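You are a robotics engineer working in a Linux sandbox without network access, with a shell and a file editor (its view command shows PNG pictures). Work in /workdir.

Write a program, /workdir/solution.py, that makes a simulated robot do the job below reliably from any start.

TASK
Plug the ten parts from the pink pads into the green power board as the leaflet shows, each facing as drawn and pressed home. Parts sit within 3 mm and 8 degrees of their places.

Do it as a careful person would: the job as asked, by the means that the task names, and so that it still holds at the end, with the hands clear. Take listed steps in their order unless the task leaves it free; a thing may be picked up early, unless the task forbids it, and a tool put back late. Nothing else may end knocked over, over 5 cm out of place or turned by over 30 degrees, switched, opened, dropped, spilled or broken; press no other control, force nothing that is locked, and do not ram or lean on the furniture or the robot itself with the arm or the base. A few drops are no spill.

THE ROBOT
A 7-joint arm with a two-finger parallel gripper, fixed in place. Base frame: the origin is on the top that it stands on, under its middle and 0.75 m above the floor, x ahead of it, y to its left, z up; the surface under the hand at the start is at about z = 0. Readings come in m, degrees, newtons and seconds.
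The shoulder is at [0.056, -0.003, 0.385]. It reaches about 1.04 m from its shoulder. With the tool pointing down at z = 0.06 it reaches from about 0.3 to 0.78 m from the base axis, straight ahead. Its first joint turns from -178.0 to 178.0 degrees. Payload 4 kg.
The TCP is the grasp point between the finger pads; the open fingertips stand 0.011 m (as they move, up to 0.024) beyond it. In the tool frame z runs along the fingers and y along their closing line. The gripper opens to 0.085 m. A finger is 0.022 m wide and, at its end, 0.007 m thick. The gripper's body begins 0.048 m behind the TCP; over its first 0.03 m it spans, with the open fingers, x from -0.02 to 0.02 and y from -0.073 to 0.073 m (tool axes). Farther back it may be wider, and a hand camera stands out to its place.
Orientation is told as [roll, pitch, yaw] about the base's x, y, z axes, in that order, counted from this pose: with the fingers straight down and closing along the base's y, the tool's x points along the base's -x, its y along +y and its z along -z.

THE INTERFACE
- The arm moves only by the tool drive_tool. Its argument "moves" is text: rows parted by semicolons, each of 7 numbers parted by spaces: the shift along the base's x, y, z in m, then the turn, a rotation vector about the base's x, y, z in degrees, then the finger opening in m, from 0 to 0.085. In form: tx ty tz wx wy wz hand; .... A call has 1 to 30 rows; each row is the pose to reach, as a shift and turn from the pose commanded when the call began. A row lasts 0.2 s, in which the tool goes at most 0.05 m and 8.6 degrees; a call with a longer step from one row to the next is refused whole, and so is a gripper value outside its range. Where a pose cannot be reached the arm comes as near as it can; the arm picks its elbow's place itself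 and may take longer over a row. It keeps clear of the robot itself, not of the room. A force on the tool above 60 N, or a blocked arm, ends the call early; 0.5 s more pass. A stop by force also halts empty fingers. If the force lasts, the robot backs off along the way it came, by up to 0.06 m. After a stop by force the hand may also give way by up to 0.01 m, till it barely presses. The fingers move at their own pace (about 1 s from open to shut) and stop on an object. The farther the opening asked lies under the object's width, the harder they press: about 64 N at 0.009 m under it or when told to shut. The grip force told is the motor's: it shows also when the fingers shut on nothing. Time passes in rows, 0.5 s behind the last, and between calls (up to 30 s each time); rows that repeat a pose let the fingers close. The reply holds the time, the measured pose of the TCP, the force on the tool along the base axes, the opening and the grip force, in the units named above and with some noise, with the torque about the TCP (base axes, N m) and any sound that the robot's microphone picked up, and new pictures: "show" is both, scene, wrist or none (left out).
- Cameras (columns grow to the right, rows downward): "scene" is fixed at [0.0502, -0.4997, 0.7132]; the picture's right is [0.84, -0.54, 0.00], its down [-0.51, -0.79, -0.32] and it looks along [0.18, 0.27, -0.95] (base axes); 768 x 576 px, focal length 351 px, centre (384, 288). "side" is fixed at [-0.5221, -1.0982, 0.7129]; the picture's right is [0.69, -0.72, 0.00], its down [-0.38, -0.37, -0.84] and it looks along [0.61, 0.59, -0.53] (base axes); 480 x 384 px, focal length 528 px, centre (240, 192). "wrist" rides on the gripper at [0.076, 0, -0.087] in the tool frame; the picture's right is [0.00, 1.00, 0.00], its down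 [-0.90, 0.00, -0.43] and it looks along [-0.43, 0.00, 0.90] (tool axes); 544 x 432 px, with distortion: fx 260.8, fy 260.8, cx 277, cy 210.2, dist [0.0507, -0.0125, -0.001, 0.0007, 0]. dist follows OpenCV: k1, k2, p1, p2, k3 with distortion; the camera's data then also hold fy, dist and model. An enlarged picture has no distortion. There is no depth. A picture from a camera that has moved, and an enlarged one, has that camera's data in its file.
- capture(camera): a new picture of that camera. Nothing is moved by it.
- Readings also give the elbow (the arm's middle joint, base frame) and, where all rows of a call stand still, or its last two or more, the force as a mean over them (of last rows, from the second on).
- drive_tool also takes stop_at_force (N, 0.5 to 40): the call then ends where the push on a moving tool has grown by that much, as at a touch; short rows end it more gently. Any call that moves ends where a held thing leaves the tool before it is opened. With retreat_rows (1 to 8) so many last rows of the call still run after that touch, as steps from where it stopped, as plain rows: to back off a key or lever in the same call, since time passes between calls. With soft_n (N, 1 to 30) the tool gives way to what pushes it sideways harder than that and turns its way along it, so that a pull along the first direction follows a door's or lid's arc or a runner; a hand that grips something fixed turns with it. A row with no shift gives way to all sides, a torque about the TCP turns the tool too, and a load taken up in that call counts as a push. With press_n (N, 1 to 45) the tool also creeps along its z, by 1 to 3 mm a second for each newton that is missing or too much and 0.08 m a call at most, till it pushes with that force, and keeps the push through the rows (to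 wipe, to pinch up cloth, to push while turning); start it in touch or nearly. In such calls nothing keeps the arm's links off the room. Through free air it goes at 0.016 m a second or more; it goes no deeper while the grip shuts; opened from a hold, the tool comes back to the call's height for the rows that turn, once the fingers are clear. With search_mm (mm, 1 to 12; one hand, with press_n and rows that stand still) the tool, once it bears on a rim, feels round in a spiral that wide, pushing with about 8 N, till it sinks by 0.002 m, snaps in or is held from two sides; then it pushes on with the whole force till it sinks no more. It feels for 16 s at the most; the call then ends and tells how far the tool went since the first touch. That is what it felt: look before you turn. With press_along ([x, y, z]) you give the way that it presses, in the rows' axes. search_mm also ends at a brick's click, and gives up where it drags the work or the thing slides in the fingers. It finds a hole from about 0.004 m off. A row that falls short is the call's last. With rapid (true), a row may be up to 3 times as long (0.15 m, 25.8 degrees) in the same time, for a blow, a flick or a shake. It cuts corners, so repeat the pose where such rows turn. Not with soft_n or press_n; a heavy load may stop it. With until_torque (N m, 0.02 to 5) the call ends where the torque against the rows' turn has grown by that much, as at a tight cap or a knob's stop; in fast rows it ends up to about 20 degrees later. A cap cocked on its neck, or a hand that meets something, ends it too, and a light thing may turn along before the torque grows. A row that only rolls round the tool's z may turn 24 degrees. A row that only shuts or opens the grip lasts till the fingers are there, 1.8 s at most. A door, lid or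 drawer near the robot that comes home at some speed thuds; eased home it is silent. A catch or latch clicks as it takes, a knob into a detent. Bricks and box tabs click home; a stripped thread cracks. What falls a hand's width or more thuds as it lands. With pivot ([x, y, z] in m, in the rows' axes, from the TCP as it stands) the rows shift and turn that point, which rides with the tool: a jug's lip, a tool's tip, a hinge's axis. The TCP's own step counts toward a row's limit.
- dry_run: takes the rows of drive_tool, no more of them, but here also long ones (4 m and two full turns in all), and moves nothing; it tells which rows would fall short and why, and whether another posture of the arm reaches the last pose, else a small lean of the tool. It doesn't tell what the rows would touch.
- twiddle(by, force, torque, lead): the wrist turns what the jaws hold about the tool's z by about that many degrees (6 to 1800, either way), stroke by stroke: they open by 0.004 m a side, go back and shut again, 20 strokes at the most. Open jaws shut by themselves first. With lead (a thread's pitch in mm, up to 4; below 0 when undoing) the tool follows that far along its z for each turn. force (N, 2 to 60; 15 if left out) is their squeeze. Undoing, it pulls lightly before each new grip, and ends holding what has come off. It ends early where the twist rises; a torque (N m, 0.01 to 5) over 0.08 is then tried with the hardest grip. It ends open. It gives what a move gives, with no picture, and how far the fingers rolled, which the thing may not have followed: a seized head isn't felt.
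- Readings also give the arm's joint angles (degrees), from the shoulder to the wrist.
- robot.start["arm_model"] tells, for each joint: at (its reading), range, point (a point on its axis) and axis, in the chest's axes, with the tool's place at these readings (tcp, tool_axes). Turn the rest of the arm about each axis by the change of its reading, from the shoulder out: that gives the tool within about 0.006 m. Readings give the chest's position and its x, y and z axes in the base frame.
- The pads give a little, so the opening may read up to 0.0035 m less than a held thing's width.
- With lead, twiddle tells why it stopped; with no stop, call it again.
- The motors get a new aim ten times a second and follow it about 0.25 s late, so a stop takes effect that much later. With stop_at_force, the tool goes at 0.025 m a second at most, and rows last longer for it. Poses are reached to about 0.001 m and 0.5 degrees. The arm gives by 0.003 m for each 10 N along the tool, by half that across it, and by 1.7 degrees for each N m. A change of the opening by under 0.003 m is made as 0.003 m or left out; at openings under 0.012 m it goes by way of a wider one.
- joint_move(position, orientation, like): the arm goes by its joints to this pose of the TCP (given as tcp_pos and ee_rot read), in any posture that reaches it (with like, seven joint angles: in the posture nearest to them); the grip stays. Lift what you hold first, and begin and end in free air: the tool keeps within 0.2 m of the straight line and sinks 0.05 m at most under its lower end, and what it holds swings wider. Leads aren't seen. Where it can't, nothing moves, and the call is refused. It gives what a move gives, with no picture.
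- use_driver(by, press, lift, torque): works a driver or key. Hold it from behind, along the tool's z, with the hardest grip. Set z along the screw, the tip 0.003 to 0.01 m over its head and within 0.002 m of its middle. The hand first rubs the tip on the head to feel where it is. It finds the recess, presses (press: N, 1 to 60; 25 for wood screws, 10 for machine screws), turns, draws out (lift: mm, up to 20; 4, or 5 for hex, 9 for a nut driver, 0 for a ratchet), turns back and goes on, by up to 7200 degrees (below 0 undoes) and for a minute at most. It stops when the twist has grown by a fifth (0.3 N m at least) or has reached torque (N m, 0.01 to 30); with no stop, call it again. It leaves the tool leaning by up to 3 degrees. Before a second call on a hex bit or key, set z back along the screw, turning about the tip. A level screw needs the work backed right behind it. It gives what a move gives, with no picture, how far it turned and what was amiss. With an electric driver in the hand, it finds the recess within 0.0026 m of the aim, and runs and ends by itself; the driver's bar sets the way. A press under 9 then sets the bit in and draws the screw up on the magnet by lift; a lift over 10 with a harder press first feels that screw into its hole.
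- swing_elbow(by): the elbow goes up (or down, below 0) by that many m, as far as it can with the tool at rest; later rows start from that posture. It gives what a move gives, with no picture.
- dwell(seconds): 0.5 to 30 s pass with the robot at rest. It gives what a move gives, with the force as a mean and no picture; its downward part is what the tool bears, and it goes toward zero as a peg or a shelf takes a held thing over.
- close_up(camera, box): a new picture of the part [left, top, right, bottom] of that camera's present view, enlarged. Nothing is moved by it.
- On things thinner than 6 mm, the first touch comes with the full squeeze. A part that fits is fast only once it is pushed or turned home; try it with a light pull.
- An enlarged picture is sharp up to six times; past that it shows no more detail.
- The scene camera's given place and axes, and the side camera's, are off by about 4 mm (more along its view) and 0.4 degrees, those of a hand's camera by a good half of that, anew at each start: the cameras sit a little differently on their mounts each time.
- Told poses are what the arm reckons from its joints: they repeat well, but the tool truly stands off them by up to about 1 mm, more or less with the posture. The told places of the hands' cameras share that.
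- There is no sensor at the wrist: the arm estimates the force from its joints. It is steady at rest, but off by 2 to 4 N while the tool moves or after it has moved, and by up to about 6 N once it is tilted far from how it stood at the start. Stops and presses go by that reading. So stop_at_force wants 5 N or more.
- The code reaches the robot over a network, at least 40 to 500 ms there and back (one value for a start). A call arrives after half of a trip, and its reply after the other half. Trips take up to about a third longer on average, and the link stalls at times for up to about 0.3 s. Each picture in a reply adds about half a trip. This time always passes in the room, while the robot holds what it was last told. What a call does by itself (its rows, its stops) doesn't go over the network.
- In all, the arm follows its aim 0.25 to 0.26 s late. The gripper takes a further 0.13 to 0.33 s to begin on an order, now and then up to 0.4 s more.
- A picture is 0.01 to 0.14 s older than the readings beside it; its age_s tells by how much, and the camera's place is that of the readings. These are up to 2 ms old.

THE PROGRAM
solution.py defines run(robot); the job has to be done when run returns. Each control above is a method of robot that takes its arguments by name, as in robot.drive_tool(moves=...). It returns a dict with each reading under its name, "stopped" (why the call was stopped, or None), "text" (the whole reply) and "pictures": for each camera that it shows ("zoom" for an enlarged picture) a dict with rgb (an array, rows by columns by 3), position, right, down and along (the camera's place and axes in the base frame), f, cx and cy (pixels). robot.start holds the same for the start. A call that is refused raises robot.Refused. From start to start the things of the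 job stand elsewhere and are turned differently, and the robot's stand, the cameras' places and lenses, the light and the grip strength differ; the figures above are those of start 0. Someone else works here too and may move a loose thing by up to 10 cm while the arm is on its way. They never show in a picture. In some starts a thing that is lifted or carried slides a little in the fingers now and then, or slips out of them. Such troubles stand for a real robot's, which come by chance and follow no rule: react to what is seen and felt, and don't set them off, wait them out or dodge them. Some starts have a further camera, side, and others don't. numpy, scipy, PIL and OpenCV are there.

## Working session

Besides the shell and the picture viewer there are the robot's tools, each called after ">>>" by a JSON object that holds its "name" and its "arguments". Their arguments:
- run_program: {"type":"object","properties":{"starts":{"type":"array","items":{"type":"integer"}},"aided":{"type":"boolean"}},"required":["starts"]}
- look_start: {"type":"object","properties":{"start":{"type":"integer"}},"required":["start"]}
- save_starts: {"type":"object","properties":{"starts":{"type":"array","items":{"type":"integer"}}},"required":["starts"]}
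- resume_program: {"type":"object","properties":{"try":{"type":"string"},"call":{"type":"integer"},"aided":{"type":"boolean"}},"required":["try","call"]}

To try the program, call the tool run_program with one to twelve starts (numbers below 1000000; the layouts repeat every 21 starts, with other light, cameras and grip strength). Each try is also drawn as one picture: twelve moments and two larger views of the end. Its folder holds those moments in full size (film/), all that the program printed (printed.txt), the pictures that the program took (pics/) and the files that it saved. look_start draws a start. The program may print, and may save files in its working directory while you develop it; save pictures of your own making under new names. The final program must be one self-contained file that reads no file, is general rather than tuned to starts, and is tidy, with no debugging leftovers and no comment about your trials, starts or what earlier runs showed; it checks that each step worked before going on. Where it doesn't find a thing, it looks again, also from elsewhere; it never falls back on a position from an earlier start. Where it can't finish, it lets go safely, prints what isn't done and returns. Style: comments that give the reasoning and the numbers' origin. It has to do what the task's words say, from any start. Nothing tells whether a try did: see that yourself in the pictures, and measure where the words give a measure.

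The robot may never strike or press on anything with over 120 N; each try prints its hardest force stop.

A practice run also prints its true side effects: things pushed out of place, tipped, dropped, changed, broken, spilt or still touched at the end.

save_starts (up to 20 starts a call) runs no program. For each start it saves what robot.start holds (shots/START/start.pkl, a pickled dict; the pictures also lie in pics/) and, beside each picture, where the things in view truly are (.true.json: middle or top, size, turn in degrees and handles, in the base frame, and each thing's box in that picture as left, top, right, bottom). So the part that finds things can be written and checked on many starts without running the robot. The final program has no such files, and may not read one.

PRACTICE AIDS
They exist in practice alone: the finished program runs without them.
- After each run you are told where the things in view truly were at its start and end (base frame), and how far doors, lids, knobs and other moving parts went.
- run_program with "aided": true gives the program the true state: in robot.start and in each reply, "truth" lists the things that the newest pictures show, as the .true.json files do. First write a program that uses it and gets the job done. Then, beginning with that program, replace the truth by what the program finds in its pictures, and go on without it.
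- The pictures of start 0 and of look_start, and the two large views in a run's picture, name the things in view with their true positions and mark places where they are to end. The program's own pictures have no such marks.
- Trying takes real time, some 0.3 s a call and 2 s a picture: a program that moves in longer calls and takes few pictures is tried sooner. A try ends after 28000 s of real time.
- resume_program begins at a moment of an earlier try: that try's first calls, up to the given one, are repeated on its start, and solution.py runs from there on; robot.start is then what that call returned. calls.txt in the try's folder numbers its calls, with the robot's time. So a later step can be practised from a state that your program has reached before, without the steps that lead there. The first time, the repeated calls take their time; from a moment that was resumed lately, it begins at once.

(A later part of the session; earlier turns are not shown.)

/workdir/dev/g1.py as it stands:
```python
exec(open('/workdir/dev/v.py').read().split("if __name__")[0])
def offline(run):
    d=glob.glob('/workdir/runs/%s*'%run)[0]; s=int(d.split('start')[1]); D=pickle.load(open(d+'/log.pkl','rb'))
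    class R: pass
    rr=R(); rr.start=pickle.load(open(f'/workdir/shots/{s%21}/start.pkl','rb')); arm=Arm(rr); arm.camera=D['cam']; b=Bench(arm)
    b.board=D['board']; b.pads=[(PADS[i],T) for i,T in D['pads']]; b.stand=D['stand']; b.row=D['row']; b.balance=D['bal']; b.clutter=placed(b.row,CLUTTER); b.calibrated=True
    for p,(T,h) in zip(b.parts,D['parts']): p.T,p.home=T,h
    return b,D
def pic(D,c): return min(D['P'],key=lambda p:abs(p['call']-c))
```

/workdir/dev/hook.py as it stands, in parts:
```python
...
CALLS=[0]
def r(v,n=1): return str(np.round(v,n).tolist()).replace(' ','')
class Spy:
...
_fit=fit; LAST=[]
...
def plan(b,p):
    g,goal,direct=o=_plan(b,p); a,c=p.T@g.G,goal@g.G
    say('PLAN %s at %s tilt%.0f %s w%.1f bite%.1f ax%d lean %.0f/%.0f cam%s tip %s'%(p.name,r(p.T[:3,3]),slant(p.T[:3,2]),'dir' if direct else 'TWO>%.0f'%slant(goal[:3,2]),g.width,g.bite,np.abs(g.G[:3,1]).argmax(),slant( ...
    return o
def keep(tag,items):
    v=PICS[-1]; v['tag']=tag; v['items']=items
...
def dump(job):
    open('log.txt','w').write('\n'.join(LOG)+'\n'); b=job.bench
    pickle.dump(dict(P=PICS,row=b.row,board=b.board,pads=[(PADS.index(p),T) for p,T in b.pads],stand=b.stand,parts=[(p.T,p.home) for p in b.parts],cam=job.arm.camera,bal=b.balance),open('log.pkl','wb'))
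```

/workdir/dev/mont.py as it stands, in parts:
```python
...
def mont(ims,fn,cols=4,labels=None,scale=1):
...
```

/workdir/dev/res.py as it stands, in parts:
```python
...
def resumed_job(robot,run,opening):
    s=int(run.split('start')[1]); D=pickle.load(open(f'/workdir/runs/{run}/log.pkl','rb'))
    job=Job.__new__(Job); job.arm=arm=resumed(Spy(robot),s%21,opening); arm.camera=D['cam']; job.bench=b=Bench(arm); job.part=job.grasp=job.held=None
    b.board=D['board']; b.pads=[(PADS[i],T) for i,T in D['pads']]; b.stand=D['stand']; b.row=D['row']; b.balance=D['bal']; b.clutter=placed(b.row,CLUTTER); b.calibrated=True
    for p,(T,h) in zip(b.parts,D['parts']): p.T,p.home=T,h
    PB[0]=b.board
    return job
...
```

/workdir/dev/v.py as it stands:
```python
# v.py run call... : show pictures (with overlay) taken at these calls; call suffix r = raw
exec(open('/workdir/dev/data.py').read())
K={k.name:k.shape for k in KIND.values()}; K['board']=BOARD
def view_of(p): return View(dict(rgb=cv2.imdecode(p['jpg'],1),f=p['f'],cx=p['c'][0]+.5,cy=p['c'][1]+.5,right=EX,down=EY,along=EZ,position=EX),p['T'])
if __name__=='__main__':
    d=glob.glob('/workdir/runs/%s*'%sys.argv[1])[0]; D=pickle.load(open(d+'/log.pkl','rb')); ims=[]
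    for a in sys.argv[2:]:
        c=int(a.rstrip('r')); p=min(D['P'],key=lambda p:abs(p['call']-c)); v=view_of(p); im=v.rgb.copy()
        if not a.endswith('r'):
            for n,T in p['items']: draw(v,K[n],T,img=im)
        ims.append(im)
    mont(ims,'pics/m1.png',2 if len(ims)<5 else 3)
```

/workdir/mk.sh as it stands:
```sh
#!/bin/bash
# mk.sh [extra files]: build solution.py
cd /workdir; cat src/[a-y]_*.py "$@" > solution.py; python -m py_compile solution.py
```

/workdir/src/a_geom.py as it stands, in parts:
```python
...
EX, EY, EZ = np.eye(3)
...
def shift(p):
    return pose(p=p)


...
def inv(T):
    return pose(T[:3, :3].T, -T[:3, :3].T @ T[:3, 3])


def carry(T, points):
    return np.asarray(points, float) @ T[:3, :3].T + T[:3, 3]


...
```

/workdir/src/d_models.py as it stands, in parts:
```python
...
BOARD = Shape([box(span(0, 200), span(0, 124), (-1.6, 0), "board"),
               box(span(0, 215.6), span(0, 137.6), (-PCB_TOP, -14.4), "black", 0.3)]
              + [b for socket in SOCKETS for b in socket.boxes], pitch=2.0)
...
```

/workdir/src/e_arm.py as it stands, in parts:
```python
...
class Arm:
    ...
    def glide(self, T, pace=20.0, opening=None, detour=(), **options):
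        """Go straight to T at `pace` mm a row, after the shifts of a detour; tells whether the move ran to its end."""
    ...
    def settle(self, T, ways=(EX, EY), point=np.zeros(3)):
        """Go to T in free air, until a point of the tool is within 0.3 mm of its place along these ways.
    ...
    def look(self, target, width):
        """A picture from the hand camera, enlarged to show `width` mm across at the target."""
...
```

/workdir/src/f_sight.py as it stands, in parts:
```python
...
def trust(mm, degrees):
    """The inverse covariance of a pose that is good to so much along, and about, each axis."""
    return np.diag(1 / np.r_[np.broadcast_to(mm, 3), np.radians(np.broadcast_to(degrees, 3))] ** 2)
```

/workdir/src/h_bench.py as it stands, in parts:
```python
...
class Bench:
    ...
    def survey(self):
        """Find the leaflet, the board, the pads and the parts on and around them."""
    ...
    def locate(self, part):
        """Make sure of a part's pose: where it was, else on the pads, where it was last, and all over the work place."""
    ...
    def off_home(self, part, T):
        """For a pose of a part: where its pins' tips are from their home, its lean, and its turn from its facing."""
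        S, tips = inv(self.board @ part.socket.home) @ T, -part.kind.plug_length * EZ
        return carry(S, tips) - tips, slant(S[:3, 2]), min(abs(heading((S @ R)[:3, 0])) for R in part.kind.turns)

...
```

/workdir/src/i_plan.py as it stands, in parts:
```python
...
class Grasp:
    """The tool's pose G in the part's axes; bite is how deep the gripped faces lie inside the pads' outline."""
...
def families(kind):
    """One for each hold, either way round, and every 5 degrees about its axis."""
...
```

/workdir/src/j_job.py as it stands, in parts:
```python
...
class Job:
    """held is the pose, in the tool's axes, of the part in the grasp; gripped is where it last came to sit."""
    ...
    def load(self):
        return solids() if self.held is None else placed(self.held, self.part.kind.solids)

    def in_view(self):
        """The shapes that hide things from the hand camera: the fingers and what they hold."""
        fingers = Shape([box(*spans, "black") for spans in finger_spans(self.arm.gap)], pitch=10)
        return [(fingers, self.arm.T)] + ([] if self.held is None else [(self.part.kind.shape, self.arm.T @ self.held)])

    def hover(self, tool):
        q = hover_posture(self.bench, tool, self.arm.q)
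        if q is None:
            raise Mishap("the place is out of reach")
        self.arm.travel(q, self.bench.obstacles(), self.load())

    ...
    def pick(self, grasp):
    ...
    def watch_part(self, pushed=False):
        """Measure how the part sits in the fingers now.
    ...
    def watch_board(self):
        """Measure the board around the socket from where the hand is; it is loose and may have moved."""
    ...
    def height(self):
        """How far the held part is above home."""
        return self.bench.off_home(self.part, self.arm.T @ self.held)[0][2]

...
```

```bash
cd /workdir
cat > dev/ex15.py <<'E'


def over_socket(job,index,only=None):
    arm,b=job.arm,job.bench; p=job.part=b.parts[index]; b.locate(p)
    if only is not None:
        p.kind.holds=[h for h in p.kind.holds if h[0]==only]; families.cache_clear()
    g,goal,direct=plan(b,p); g.closing=0; facing=inv(b.board@p.socket.home)@goal; job.pick(g); L=p.kind.plug_length
    tool=lambda h=0.: shift(h*EZ)@b.board@p.socket.home@facing@inv(job.held)
    job.watch_part(); job.hover(tool()); job.watch_board(); job.watch_part(); arm.glide(tool(L+8),6); job.watch_board(); job.watch_part()
    arm.glide(tool(L+1.8),2.4); arm.settle(tool(L+1.8),point=carry(job.held,-L*EZ))
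    return tool
def seen(job):
    arm,b,p=job.arm,job.bench,job.part; T=arm.T@job.held if job.held is not None else p.T
    v=arm.look(T[:3,3],45); oth=job.in_view()[:1]+[(BOARD,b.board)]
    S,sh=max((_fit(p.kind.shape,shift(dz*EZ)@T,[v],(1.5,1,.6),(shift(dz*EZ)@T,trust((.15,.15,2),1.5)),oth) for dz in(0,1.5,3)),key=lambda o:o[1])
    keep('x',[(p.kind.name,S)]); return '%.1f(%.2f)'%(b.off_home(p,S)[0][2],sh)
def step(job,dz,look=True):
    arm=job.arm; arm.glide(shift(dz*EZ)@arm.aim,1.2)
    f=np.array(arm.robot.dwell(seconds=.5)['force'])
    print(CALLS[0],'h%.1f lag%.0fN F%s gap%.1f %dN'%(job.height(),2.5*(arm.T[2,3]-arm.aim[2,3]),r(f,0),arm.gap,arm.squeeze),seen(job) if look else '','SNAP'*arm.snapped)
def run(robot):
    job=Job(Spy(robot)); arm,b=job.arm,job.bench
    try:
        b.survey(); tool=over_socket(job,8); print('over at',CALLS[0]); pickle.dump((job.held,job.grasp.G,job.grasp.width,b.board,arm.aim),open('st.pkl','wb'))
        step(job,0)
        for k in range(7): step(job,-2.4)
        for k in range(6): step(job,2.4)
    except Exception: print(traceback.format_exc()[-600:])
    dump(job)
E
./mk.sh dev/hook.py dev/ex15.py
```

```text
(no output)
```

>>> {"name": "run_program", "arguments": {"starts": [105]}}

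```text
start 105: the program ran to its end; ended at 160 s after 112 calls; force stops 0; side effects: pb fuse red is still touched; picture: runs/040_start105/film.png
truly, at the start (base frame, m): power board middle [0.026, -0.425, 0.016], turned -94.0 degrees; controller module middle [0.083, -0.174, 0.018], turned -93.0 degrees; display module middle [0.075, -0.248, 0.018], turned -3.0 degrees; driver module middle [0.029, -0.162, 0.022], turned -3.0 degrees; driver module middle [0.019, -0.245, 0.022], turned -93.0 degrees; radio module middle [-0.028, -0.201, 0.03], turned -93.0 degrees; relay middle [0.04, -0.597, 0.025], turned -4.0 degrees; relay middle [0.091, -0.685, 0.025], turned -4.0 degrees; red blade fuse middle [0.037, -0.681, 0.02], turned -94.0 degrees; blue blade fuse middle [0.125, -0.659, 0.008], turned 47.0 degrees; terminal plug middle [0.027, -0.63, 0.013], turned -9.0 degrees; relay pad middle [0.044, -0.64, 0.009], turned -94.0 degrees; lamp circuit board middle [0.225, -0.42, 0.011], turned -99.0 degrees; pliers middle [0.208, -0.583, 0.008], turned -73.0 degrees; solder reel middle [0.215, -0.325, 0.011], turned -90.0 degrees; module pad middle [0.029, -0.204, 0.011], turned -93.0 degrees
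truly, at the end (base frame, m): power board middle [0.026, -0.425, 0.016], turned -94.0 degrees; controller module middle [0.083, -0.174, 0.018], turned -93.0 degrees; display module middle [0.075, -0.248, 0.018], turned -3.0 degrees; driver module middle [0.029, -0.162, 0.022], turned -3.0 degrees; driver module middle [0.019, -0.245, 0.022], turned -93.0 degrees; radio module middle [-0.028, -0.201, 0.03], turned -93.0 degrees; relay middle [0.04, -0.598, 0.025], turned -4.0 degrees; relay middle [0.091, -0.686, 0.025], turned -4.0 degrees; red blade fuse middle [0.063, -0.506, 0.041], turned 86.0 degrees; blue blade fuse middle [0.125, -0.659, 0.008], turned 47.0 degrees; terminal plug middle [0.027, -0.631, 0.013], turned -9.0 degrees; relay pad middle [0.044, -0.64, 0.009], turned -94.0 degrees; pliers middle [0.208, -0.583, 0.008], turned -73.0 degrees; lamp circuit board middle [0.225, -0.42, 0.011], turned -99.0 degrees; pin header offcut middle [0.176, -0.361, 0.001], turned -110.0 degrees; pin header offcut middle [0.273, -0.481, 0.001], turned -60.0 degrees
truly, parts that move: brass wool slides from 0 (shut) to 12 (open) mm: -0 at the start, -0 to -0 on the way, -0 at the end
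over at 70
72 h8.3 lag-0N F[3.0,-0.0,-2.0] gap18.6 65N 8.3(0.68) 
75 h6.6 lag2N F[3.0,-1.0,1.0] gap18.6 65N 6.7(0.66) 
78 h6.2 lag7N F[3.0,0.0,4.0] gap18.6 65N 6.0(0.67) 
81 h5.4 lag11N F[4.0,1.0,7.0] gap18.6 65N 5.2(0.67) 
84 h5.1 lag16N F[3.0,1.0,10.0] gap18.6 65N 5.0(0.68) 
87 h5.1 lag22N F[3.0,3.0,17.0] gap18.6 65N 4.9(0.68) 
90 h5.1 lag28N F[4.0,6.0,21.0] gap18.6 65N 4.9(0.68) 
93 h5.0 lag34N F[3.0,6.0,25.0] gap18.6 65N 4.9(0.67) 
96 h5.0 lag28N F[4.0,6.0,22.0] gap18.6 65N 4.9(0.68) 
99 h5.0 lag22N F[4.0,5.0,17.0] gap18.6 65N 4.9(0.68) 
102 h5.0 lag16N F[4.0,3.0,12.0] gap18.6 65N 4.9(0.68) 
105 h5.0 lag10N F[3.0,2.0,8.0] gap18.6 65N 4.8(0.69) 
108 h5.5 lag5N F[2.0,-1.0,2.0] gap18.6 65N 5.5(0.67) 
111 h6.3 lag1N F[3.0,0.0,0.0] gap18.6 65N 6.1(0.66)
```

```bash
cd /workdir && cp runs/040_start105/st.pkl dev/st105.pkl && python - <<'E'
s=open('dev/ex15.py').read()
head=s[:s.index('def run(robot)')]
open('dev/ex15h.py','w').write(head+'''def again(robot):
    job=resumed_job(robot,'040_start105',0); b=job.bench; job.part=b.parts[8]
    job.held,G,w,b.board,job.arm.aim=pickle.load(open('/workdir/dev/st105.pkl','rb')); job.gripped=job.held; job.grasp=Grasp(G,w,6); job.grasp.closing=0
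    return job
''')
open('dev/ex16.py','w').write('''
def run(robot):
    job=again(robot); arm,b=job.arm,job.bench
    try:
        arm.glide(shift(-2.4*EZ)@arm.aim,1.2); F0=arm.force.copy(); x0=arm.T[:3,3].copy(); print(r(F0),'tool z',r(arm.T[:3,2],2))
        for k in range(12):
            d=(arm.force-F0)*[1,1,0]/5
            arm.glide(shift(d-2.4*EZ)@arm.aim,1.2)
            print('h%.1f lag%.0fN F%s aim%s xy%s'%(job.height(),2.5*(arm.T[2,3]-arm.aim[2,3]),r(arm.force-F0),r((arm.aim[:3,3]-x0)[:2]),r((arm.T[:3,3]-x0)[:2])),'SNAP'*arm.snapped)
            if arm.snapped or arm.stopped or arm.force[2]>48: break
        print(seen(job))
    except Exception: print(traceback.format_exc()[-600:])
''')
E
./mk.sh dev/hook.py dev/res.py dev/ex15h.py dev/ex16.py
```

```text
(no output)
```

>>> {"name": "resume_program", "arguments": {"try": "040_start105", "call": 70}}

```text
start 105: the program ran to its end; ended at 140 s after 13 calls; force stops 0; side effects: pb fuse red is still touched; picture: runs/041_start105/film.png
truly, at the start (base frame, m): power board middle [0.026, -0.425, 0.016], turned -94.0 degrees; controller module middle [0.083, -0.174, 0.018], turned -93.0 degrees; display module middle [0.075, -0.248, 0.018], turned -3.0 degrees; driver module middle [0.029, -0.162, 0.022], turned -3.0 degrees; driver module middle [0.019, -0.245, 0.022], turned -93.0 degrees; radio module middle [-0.028, -0.201, 0.03], turned -93.0 degrees; relay middle [0.04, -0.597, 0.025], turned -4.0 degrees; relay middle [0.091, -0.685, 0.025], turned -4.0 degrees; red blade fuse middle [0.037, -0.681, 0.02], turned -94.0 degrees; blue blade fuse middle [0.125, -0.659, 0.008], turned 47.0 degrees; terminal plug middle [0.027, -0.63, 0.013], turned -9.0 degrees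; relay pad middle [0.044, -0.64, 0.009], turned -94.0 degrees; lamp circuit board middle [0.225, -0.42, 0.011], turned -99.0 degrees; pliers middle [0.208, -0.583, 0.008], turned -73.0 degrees; solder reel middle [0.215, -0.325, 0.011], turned -90.0 degrees; module pad middle [0.029, -0.204, 0.011], turned -93.0 degrees
truly, at the end (base frame, m): power board middle [0.026, -0.425, 0.016], turned -94.0 degrees; controller module middle [0.083, -0.174, 0.018], turned -93.0 degrees; display module middle [0.075, -0.248, 0.018], turned -3.0 degrees; driver module middle [0.029, -0.162, 0.022], turned -3.0 degrees; driver module middle [0.019, -0.245, 0.022], turned -93.0 degrees; radio module middle [-0.028, -0.201, 0.03], turned -93.0 degrees; relay middle [0.04, -0.598, 0.025], turned -4.0 degrees; relay middle [0.091, -0.686, 0.025], turned -4.0 degrees; red blade fuse middle [0.063, -0.505, 0.034], turned 86.0 degrees; blue blade fuse middle [0.125, -0.659, 0.008], turned 47.0 degrees; terminal plug middle [0.027, -0.631, 0.013], turned -9.0 degrees; relay pad middle [0.044, -0.64, 0.009], turned -94.0 degrees; pliers middle [0.208, -0.583, 0.008], turned -73.0 degrees; lamp circuit board middle [0.225, -0.42, 0.011], turned -99.0 degrees; pin header offcut middle [0.176, -0.361, 0.001], turned -110.0 degrees; pin header offcut middle [0.273, -0.481, 0.001], turned -60.0 degrees
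truly, parts that move: brass wool slides from 0 (shut) to 12 (open) mm: -0 at the start, -0 to -0 on the way, -0 at the end
[2.5,-0.5,0.3] tool z [-0.17,0.01,-0.99]
h5.9 lag6N F[0.0,1.6,4.4] aim[-0.1,0.6] xy[-0.2,-0.1] 
h5.7 lag11N F[0.5,0.5,6.1] aim[-0.1,1.0] xy[-0.2,0.0] 
h5.1 lag16N F[0.7,1.8,10.4] aim[0.0,1.1] xy[-0.1,0.0] 
h5.1 lag22N F[0.7,4.0,16.4] aim[0.2,1.4] xy[0.0,0.0] 
h5.1 lag28N F[0.1,3.8,19.7] aim[0.3,2.2] xy[0.0,0.1] 
h5.0 lag34N F[1.1,4.4,23.4] aim[0.3,3.0] xy[0.0,0.2] 
h4.9 lag39N F[0.3,5.4,28.9] aim[0.6,3.9] xy[0.1,0.3] 
h2.0 lag38N F[-0.6,4.2,28.1] aim[0.6,4.9] xy[0.3,0.8] 
h2.0 lag44N F[0.4,4.5,33.1] aim[0.5,5.8] xy[0.2,0.8] 
h1.9 lag50N F[-0.2,4.8,36.5] aim[0.6,6.7] xy[0.3,0.9] 
h-1.6 lag47N F[-1.6,2.7,34.5] aim[0.5,7.6] xy[0.3,0.8] SNAP
-0.8(0.61)
```

```bash
cd /workdir && for d in runs/030_start2 runs/038_start* runs/039*; do echo "$d $(grep '  grip' $d/log.txt | grep -v ' 0N' | awk '{print $3">"$5":"$6}' | head -9 | tr '\n' ' ')"; done; sed -n '/^\[784\]/,/^\[838\]/p' runs/039_start123/log.txt | grep -v glide | cut -c1-120 | tail -9; sed -n '/^\[39\]/,/^\[62\]/p' runs/039_start105/log.txt | cut -c1-120 | tail -12;  grep -n "no place to look" -B3 runs/039_start121/log.txt | cut -c1-140 | head -5
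```

```text
runs/030_start2 36.7>45.5:42N 25.0>33.9:38N 2.4>11.2:43N 2.0>10.9:36N 11.0>19.9:38N 11.0>19.9:39N 12.7>22.0:48N 12.7>22.0:39N 12.7>22.0:48N 
runs/038_start0 9.0>18.0:50N 9.0>12.0:25N 9.0>15.3:36N 36.7>45.6:48N 9.0>18.0:57N 9.0>18.0:47N 9.0>18.0:45N 25.0>33.9:49N 2.4>11.1:55N 
runs/038_start1 36.7>45.6:48N 19.0>28.0:49N 2.0>10.8:41N 11.4>20.4:49N 2.0>11.2:35N 0.0>4.4:47N 12.7>22.0:48N 12.7>22.0:41N 12.7>22.0:49N 
runs/039_start105 9.0>17.9:46N 36.7>45.6:64N 25.0>33.8:64N 2.4>11.0:46N 2.0>10.6:48N 0.0>4.6:63N 12.7>22.0:64N 6.0>15.2:56N 10.1>18.2:52N 
runs/039_start112 36.7>45.6:58N 25.0>34.1:58N 2.0>10.9:49N 0.0>4.7:57N 23.0>31.9:59N 12.7>22.0:48N 12.7>22.0:59N 0.0>5.3:57N 13.0>22.0:58N 
runs/039_start121 9.0>18.2:40N 36.7>45.2:47N 25.0>34.0:47N 2.4>11.2:34N 2.0>10.9:34N 11.0>20.1:37N 12.7>22.1:38N 23.0>32.0:38N 6.0>15.2:39N 
runs/039_start123 36.7>45.6:63N 25.0>33.9:62N 2.4>11.1:45N 2.0>10.8:47N 11.0>20.1:50N 12.7>21.9:51N 12.7>21.9:51N 12.7>21.9:63N 0.0>5.1:61N 
[805]   board [-0.1,-0.2,0.2] 0.49
[806]   held [-0.2,-0.1,-0.1] [-0.1,0.3,0.0] 0.72 grip 19.2 51N
[808]   board [0.0,-0.2,0.1] 0.53
[809]   held [-0.2,-0.1,-0.1] [-0.2,0.2,-0.0] 0.70 grip 19.2 50N
[823]   PUSH blue fuse (15 A) (0.0,-0.2)6.6@1 5.8@5 5.4@10 5.1@15 4.8@20 4.1@25 2.7@27 2.2@32 1.3@36 0.3@39 0.3@45 -0.4@
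[824]   held [-3.7,-0.1,-2.5] [0.1,-15.3,-0.1] 0.61 grip 19.2 51N
[825]    grip 25.1 -> 24.9 0N F [-0.7,1.0,1.1]
[827] insert done
[838] inspect blue fuse (15 A) False -0.25/0.46 [-46.2,-416.0,31.5]
[1679] spot missing ['red fuse (10 A)']
[1685] spot missing ['red fuse (10 A)']
[1694] board [26.3,-425.4,22.0] -94.0
[1699]   shows_home controller (MCU) True 0.54 [0.3,-0.2,0.5,1.5,0.1,-0.1]
[1699]   shows_home display (DISPLAY) True 0.48 [0.4,-0.4,-0.1,-0.1,1.9,0.0]
[1699]   shows_home driver (DRIVE A) True 0.50 [0.1,-0.2,0.3,0.4,1.5,0.1]
[1699]   shows_home driver (DRIVE B) True 0.48 [0.4,-0.3,0.5,-1.3,-1.2,0.7]
[1699]   shows_home radio (RADIO) True 0.59 [0.5,-0.8,0.0,0.2,-0.2,-1.3]
[1699]   shows_home relay (RELAY 1) True 0.55 [0.6,-0.5,-0.1,-0.6,-1.9,0.4]
[1699]   shows_home relay (RELAY 2) True 0.59 [0.8,-0.9,-0.1,-2.3,-0.9,0.2]
[1699]   shows_home terminal plug (POWER) True 0.66 [0.5,-0.4,0.6,-0.2,-2.0,0.4]
[1699] recovered
178-[343] insert done
179-[344]   board [0.1,-0.1,0.0] 0.67
180-[345]   shows_home relay (RELAY 1) True 0.87 [0.0,-0.1,0.2,-0.1,0.2,-0.2]
181:[345] !! inspect Mishap no place to look from
```

```bash
cd /workdir && python - <<'E'
exec(open('/workdir/dev/g1.py').read())
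b,D=offline('039_start105'); ims=[view_of(pic(D,c)).rgb for c in (49,58,61)]
b,D=offline('039_start123'); ims+=[view_of(pic(D,c)).rgb for c in (824,)]
b,D=offline('039_start112'); ims+=[view_of(pic(D,c)).rgb for c in (187,189,880,882)]
mont(ims,'pics/m1.png',4,scale=.7)
E
```

```text
(no output)
```

```bash
cd /workdir && ls && wc -l src/* && cat mk.sh
```

```text
__pycache__
dev
keep
lg.sh
mk.sh
pics
runs
shots
solution.py
src
start0
tab.py
    79 src/a_geom.py
    65 src/a_space.py
   229 src/b_shape.py
   162 src/d_models.py
   284 src/e_arm.py
   203 src/f_sight.py
    53 src/g_plane.py
   290 src/h_bench.py
   191 src/i_plan.py
   359 src/j_job.py
  1915 total
#!/bin/bash
# mk.sh [extra files]: build solution.py
cd /workdir; cat src/[a-y]_*.py "$@" > solution.py; python -m py_compile solution.py
```

```bash
cd /workdir && cat src/j_job.py
```

```text
# ----------------------------------------------------------------------------
# The job
# ----------------------------------------------------------------------------

TOUCH = 7.0  # N; the force reading is off by up to 4 N while the tool moves
HARDEST = 48.0  # N; push fits take 45 at the most, and the robot stops by itself at 60
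STIFFNESS = 2.5  # N for each mm that the tool is sent into something hard
ROUNDS = 8  # of looking and acting for one part, before the next has its turn


class Job:
    """held is the pose, in the tool's axes, of the part in the grasp; gripped is where it last came to sit."""

    def __init__(self, robot):
        self.arm = Arm(robot)
        self.bench = Bench(self.arm)
        self.part = self.grasp = self.held = self.gripped = None

    def load(self):
        return solids() if self.held is None else placed(self.held, self.part.kind.solids)

    def in_view(self):
        """The shapes that hide things from the hand camera: the fingers and what they hold."""
        fingers = Shape([box(*spans, "black") for spans in finger_spans(self.arm.gap)], pitch=10)
        return [(fingers, self.arm.T)] + ([] if self.held is None else [(self.part.kind.shape, self.arm.T @ self.held)])

    def hover(self, tool):
        q = hover_posture(self.bench, tool, self.arm.q)
        if q is None:
            raise Mishap("the place is out of reach")
        self.arm.travel(q, self.bench.obstacles(), self.load())

    def lower(self, way, pace=1.0):
        """Move on slowly by that vector; tells whether nothing was touched."""
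        return self.arm.glide(shift(way) @ self.arm.aim, pace, stop_at_force=TOUCH)

    def rise(self, way):
        """Start slowly, since pins may still be in their holes."""
        self.arm.glide(shift(10 * unit(way)) @ self.arm.T, 3)
        self.arm.glide(shift(way - 10 * unit(way)) @ self.arm.aim, 10)

    def let_go(self):
        self.part.T, self.held = self.arm.T @ self.held, None
        self.arm.grip(self.grasp.opening)
        self.rise(HOVER * way_out(self.arm.T))

    def pick(self, grasp):
        arm, part, kind = self.arm, self.part, self.part.kind
        arm.grip(grasp.opening)
        self.hover(part.T @ grasp.G)
        # A last look shows that the part is still there, and takes out this posture's own error.
        view = arm.look(carry(part.T, kind.shape.middle), 3 * kind.radius)
        T, share = fit(kind.shape, part.T, [view], (1.5, 1, 0.6), (part.T, trust((0.5, 0.5, 0.2), 1)),
                       self.bench.shapes(part) + self.in_view())
        if share < 0.4:
            raise Mishap(f"the {part.name} is not where it was")
        tool, out = T @ grasp.G, way_out(T @ grasp.G)
        reached = arm.glide(shift(18 * out) @ tool, 5, stop_at_force=TOUCH)
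        if reached:
            arm.settle(shift(18 * out) @ tool)
            reached = self.lower(-18 * out, 1.5) or (arm.T[:3, 3] - tool[:3, 3]) @ out < 1.2
        if not reached:
            self.rise(HOVER * out)
            raise Mishap(f"the fingers met something over the {part.name}")
        if not arm.stopped:
            arm.settle(tool, [out])
        arm.grip(grasp.closing)
        # The fingers centre the part and square it to their faces; only the rest of their miss remains.
        miss = difference(inv(tool) @ arm.T, np.eye(4)) * [1, 0, 1, 0, 1, 0]
        self.held = self.gripped = inv(grasp.G @ nudged(np.eye(4), miss))
        self.grasp, part.T = grasp, None
        if not self.holding():
            self.let_go()
            raise Mishap(f"the fingers did not close on the {part.name} as they should")
        self.draw_out()

    def comes_free(self, shape, where, height):
        """Lift the held part a little; tells whether the pad or board that its pins were in stayed behind.

        These are so light that they would come along before the force reading showed it.
        """
        pins = (self.arm.T @ self.held)[:3, 3]
        self.arm.glide(shift(height * EZ) @ self.arm.aim, 2)
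        view = self.arm.look(pins, 220)
        now, _ = max((fit(shape, S, [view], (4, 2, 1), (S, trust(3, 3)), self.in_view())
                      for S in (where, shift(0.8 * height * EZ) @ where)), key=lambda found: found[1])
        return carry(now @ inv(where), pins)[2] - pins[2] < height / 3

    def draw_out(self):
        """Lift the part. Pins that lean in a seat or a socket jam there, so it is set upright first."""
        arm, bench, T = self.arm, self.bench, self.arm.T @ self.held
        holes = [(pad.shape, where, seat) for pad, where in bench.pads for _, seat in pad.seats]
        holes += [(BOARD, bench.board, socket.home) for socket in SOCKETS]
        shape, where, hole = min(holes, key=lambda h: np.linalg.norm((h[1] @ h[2] - T)[:3, 3]))
        if np.linalg.norm((where @ hole - T)[:3, 3]) > 6 or slant(T[:3, 2]) > 12:
            return self.rise((HOVER + 10) * EZ)
        pins, upright = carry(T, -3 * EZ), turn(np.cross(T[:3, 2], EZ), slant(T[:3, 2]))
        start, aside = arm.T, np.cross(where[:3, 3] - pins, EZ)
        for lean in (0, 2, -2, 4, -4):
            arm.glide(shift(pins) @ pose(turn(aside, lean) @ upright) @ shift(-pins) @ start, 2)
            if self.comes_free(shape, where, 15):
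                return self.rise((HOVER - 5) * EZ)
        arm.glide(start, 2)
        self.let_go()
        raise Mishap(f"the {self.part.name} sticks where it is")

    def holding(self):
        """The pads give by up to 3.5 mm."""
        return self.arm.squeeze > 5 and max(self.grasp.width - 3.8, 1) < self.arm.gap < self.grasp.width + 1.5

    def watch_part(self, pushed=False):
        """Measure how the part sits in the fingers now.

        One picture tells its distance to 1 mm only, so each fit is tied to a way in which the part can have
        got there: it stayed, it slid along the fingers, or a push drove it up or tipped it between the pads.
        """
        arm, kind = self.arm, self.part.kind
        if not self.holding():
            raise Slipped(f"the {self.part.name} is no longer in the fingers")
        T, fingers = arm.T @ self.gripped, self.in_view()[:1]
        middle = carry(T, kind.shape.middle)
        view = arm.look(middle, 3 * kind.radius + 10)
        evidence = [Evidence(view, self.bench.balance, middle, kind.radius + 5, fingers)]
        _, y, z = arm.T[:3, :3].T
        patch = carry(arm.T, (fingertip(arm.gap) - self.grasp.bite / 2) * EZ)
        slide, lift = np.r_[z, 0, 0, 0], np.r_[way_out(arm.T), 0, 0, 0]
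        tip = np.radians(np.r_[np.cross(y, T[:3, 3] - patch), y])
        sight = unit(middle - view.T[:3, 3])
        scatter = np.diag([0.4] * 3 + [np.radians(0.6)] * 3) - 0.35 * np.outer(*[np.r_[sight, 0, 0, 0]] * 2)

        def tried(step, *ways):
            spread, S = np.vstack([scatter, *ways]), nudged(T, step)
            return Sighting(kind, evidence, S, fingers, (S, np.linalg.inv(spread.T @ spread)))

        def merit(found):
            step = difference(found.T @ shift(kind.body), T @ shift(kind.body))
            return found.share + 0.3 * found.match - 0.01 * np.linalg.norm(step[:3]) - 0.3 * np.linalg.norm(step[3:])

        stayed = tried(np.zeros(6), *[lift, 3 * tip] * pushed)
        others = [tried(mm * slide, 1.5 * slide, 3 * tip) for mm in np.arange(0, self.grasp.bite + 2.5, 2.5)]
        others += [tried(mm * lift + degrees * tip, 1.5 * lift, 4 * tip)
                   for mm in (0, 2.5, 5) for degrees in (-20, -10, 0, 10, 20) if pushed]
        found = max(stayed, *others, key=lambda found: merit(found) + 0.05 * (found is stayed))
        if found.share < 0.35:
            raise Unseen(f"the {self.part.name} does not show in the fingers as it should")
        self.held = inv(arm.T) @ found.T
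        if pushed or found is not stayed:
            self.gripped = self.held

    def watch_board(self):
        """Measure the board around the socket from where the hand is; it is loose and may have moved."""
        bench = self.bench
        view = self.arm.look(carry(bench.board, self.part.socket.home[:3, 3]), 190)
        level = levelled(bench.board, PCB_TOP)
        others = self.in_view() + [(kind.shape, T) for kind, T in bench.placed_parts(None)]
        for reaches in ((2, 1.2, 0.6), (8, 5, 3, 1.5, 0.6)):
            T, share = fit(BOARD, level, [view], reaches, (level, LEVEL), others)
            if share > 0.35:
                return bench.move_board(T)
        raise Moved("the board is not where it was")

    def height(self):
        """How far the held part is above home."""
        return self.bench.off_home(self.part, self.arm.T @ self.held)[0][2]

    def push(self, lowest):
        """Push down in steps of 6 N until the part snaps in or the tool is at its lowest; tells the force.

        The mouths of the holes are about 2 mm deep. Held pins that are not 1 mm in at 20 N stand on the
        rim, and those that are not through at 32 N are wedged; more force would only turn the part in the fingers.
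        """
        arm, force = self.arm, 0
        arm.snapped = False
        while not (arm.snapped or force > HARDEST or arm.T[2, 3] < lowest):
            if not arm.glide(shift(-2.4 * EZ) @ arm.aim, 1.2):
                break
            force = STIFFNESS * (arm.T[2, 3] - arm.aim[2, 3])
            if self.held is not None and force > np.interp(self.part.kind.plug_length - self.height(),
                                                           (-2, -1, 0.8, 1, 2, 2.4), (8, 18, 18, 30, 32, HARDEST)):
                break
        arm.glide(shift((arm.T[2, 3] - arm.aim[2, 3]) * EZ) @ arm.aim, 3)
        self.part.snapped = arm.snapped
        return force

    def insert(self, facing):
        """Bring the held part's pins into the socket, push it home and let go."""
        arm, bench, part, length = self.arm, self.bench, self.part, self.part.kind.plug_length

        def tool(height=0.0):
            return shift(height * EZ) @ bench.board @ part.socket.home @ facing @ inv(self.held)

        self.watch_part()
        self.hover(tool())
        self.watch_board()
        self.watch_part()
        arm.glide(tool(length + 8), 6)
        # The holes catch pins that are up to 0.8 mm off. One camera tells least well how far things
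        # are, so after a miss try nearer and farther first.
        for along, across in ((0, 0), (0, 0), (0.8, 0), (-0.8, 0), (0, 0.8), (0, -0.8), (1.6, 0), (-1.6, 0)):
            self.watch_board()
            self.watch_part()
            if clearance(placed(tool(), hand(self.grasp.width)), bench.things())[0] < 0:
                raise Mishap(f"the {part.name} has slid too far in the fingers")
            sight = unit((arm.T[:3, :3] @ (CAMERA[:3, 3] - 24 * EZ)) * [1, 1, 0])
            over, force = shift(along * sight + across * np.cross(EZ, sight)) @ tool(length + 1.8), 0
            if arm.glide(over, 2.4, stop_at_force=TOUCH):
                arm.settle(over, point=carry(self.held, -length * EZ))
                force = self.push(tool(-3)[2, 3])
            if part.snapped:
                return self.let_go()
            with contextlib.suppress(Mishap):  # the hand must not go anywhere before the part is known to be free
                self.watch_part(pushed=True)
            # Half way in, it is more than the grip can push and is left to be pressed.
            if force > 25 and 1.5 < self.height() < length - 2.4:
                return self.let_go()
            pushed = arm.aim
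            if not self.comes_free(BOARD, bench.board, np.clip(length + 8 - self.height(), 8, 16)):
                arm.glide(pushed, 2)  # it is fast, though no snap was heard
                return self.let_go()
        raise Mishap(f"the pins of the {part.name} do not find the socket")

    def press(self):
        """Press a part that stands in its socket home with the closed fingertips."""
        arm, bench, part = self.arm, self.bench, self.part
        options = []
        for yaw in (90, 270, 0, 180):  # the seam between the fingers had better cross the part's long top edges
            R = turn(EZ, yaw) @ TOOL_DOWN
            G = part.socket.home @ pose(R, part.kind.crown + fingertip(0) * EZ)
            if clearance(placed(bench.board @ G, hand(0)), bench.things(part))[0] > MARGIN:
                options.append((arm.joints.best(bench.board @ G, arm.q)[1] + 2 * (yaw % 180 == 0), G))
        if not options:
            raise Mishap(f"the fingers find no room on the {part.name}")
        G = min(options, key=lambda option: option[0])[1]
        # A part that leans has the pins of its high end on the rim; a drag towards its low end frees them.
        drag = 3 * unit(part.T[:3, 2] * [1, 1, 0]) * (slant(part.T[:3, 2]) > 3)
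        arm.grip(0)
        self.hover(bench.board @ G)
        self.watch_board()
        arm.settle(shift(18 * EZ) @ bench.board @ G)
        self.lower(-18 * EZ)
        arm.glide(shift(drag - 2 * EZ) @ arm.aim, 1)
        self.push((bench.board @ G)[2, 3] - 3)
        self.rise(HOVER * EZ)

    def put_down(self, place):
        self.hover(place @ inv(self.held))
        with contextlib.suppress(Unseen):
            self.watch_part()
        self.arm.settle(shift(8 * EZ) @ place @ inv(self.held))
        self.lower(-12 * EZ)
        self.let_go()

    def set_aside(self):
        """Put the held part on a pad, in a way that it stays lying if the grasp allows."""
        bench, kind = self.bench, self.part.kind
        for rest in [*resting_poses(kind), shift(kind.plug_length * EZ)]:
            for place in free_places(bench, self.part, rest):
                tool = place @ inv(self.held)
                if (slant(-tool[:3, 2]) < STEEPEST and clearance(placed(tool, self.grasp.solids), bench.obstacles())[0] > 0
                        and hover_posture(bench, tool) is not None):
                    return self.put_down(place)
        raise Mishap(f"there is no place for the {self.part.name}")

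    def recover(self):
        """Free the hand and get it clear, whatever went wrong."""
        arm = self.arm
        arm.aim = arm.T
        for way in (self.set_aside, lambda: (self.lower(-arm.T[2, 3] * EZ, 5), self.let_go())):
            # Fingers that stand where they were sent have nothing between them.
            if self.held is not None and arm.gap > self.grasp.closing + 1:
                with contextlib.suppress(Mishap):
                    way()
        if self.held is not None:
            self.part.last, self.held = arm.T[:3, 3], None
        with contextlib.suppress(Mishap):
            if arm.T[2, 3] < 110:
                self.rise(HOVER * way_out(arm.T))

    def carry_in(self):
        """Take the part from where it is seen to its socket, or to where it is better to grasp."""
        bench, part = self.bench, self.part
        grasp, goal, direct = plan(bench, part)
        facing = inv(bench.board @ part.socket.home) @ goal
        self.pick(grasp)
        if not direct:
            return self.put_down(goal)
        try:
            self.insert(facing)
        except Moved:
            self.rise(HOVER * EZ)
            bench.find_board(bench.overviews((-80, 80), self.load()), self.load())
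            self.insert(facing)

    def plug_in(self, part):
        """Work on a part until it is home. Each round begins by looking where it is and how it lies."""
        bench, self.part, presses = self.bench, part, 0
        for _ in range(ROUNDS):
            try:
                bench.locate(part)
                tips, lean, twist = bench.off_home(part, part.T)
                if np.linalg.norm(tips) < 1.5 and lean < 5 and twist < 5 and (part.snapped or presses):
                    part.home = True
                    return
                if np.linalg.norm(tips[:2]) < 2.5 and tips[2] < part.kind.plug_length + 3 and lean < 25 and twist < 10 and presses < 2:
                    presses += 1
                    self.press()
                else:
                    presses, part.snapped = 0, False
                    self.carry_in()
                if part.snapped:
                    self.watch_board()
                    part.home = bench.shows_home(part, [self.arm.look(part.T[:3, 3], 4 * part.kind.radius)])
                    if part.home:
                        return
            except Lost as mishap:
                return print(mishap)
            except Mishap as mishap:
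                print(f"{mishap}; looking again")
                self.recover()
                bench.doubt = True

    def check(self):
        """Look the whole board over from two sides; a part that does not show at home is open again."""
        bench = self.bench
        bench.find_board(bench.overviews((-80, 80)))
        views = bench.views(bench.board[:3, 3], 230, 240, 2)
        for part in bench.parts:
            if part.home and not bench.shows_home(part, views):
                part.T, part.home = bench.board @ part.socket.home, False

    def work(self):
        bench = self.bench
        for attempt in range(3):
            try:
                bench.survey()
                break
            except Mishap as mishap:
                print(f"{mishap}; looking again")
                bench.row = None
        else:
            return
        for _ in range(3):
            for part in bench.parts:
                if not part.home:
                    self.plug_in(part)
            with contextlib.suppress(Mishap):
                self.check()
            if all(part.home for part in bench.parts):
                return


def run(robot):
    job = Job(robot)
    try:
        job.work()
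    finally:
        job.recover()
    missing = [part.name for part in job.bench.parts if not part.home]
    print("Not plugged in: " + ", ".join(missing) if missing else "All ten parts are plugged in.")
```

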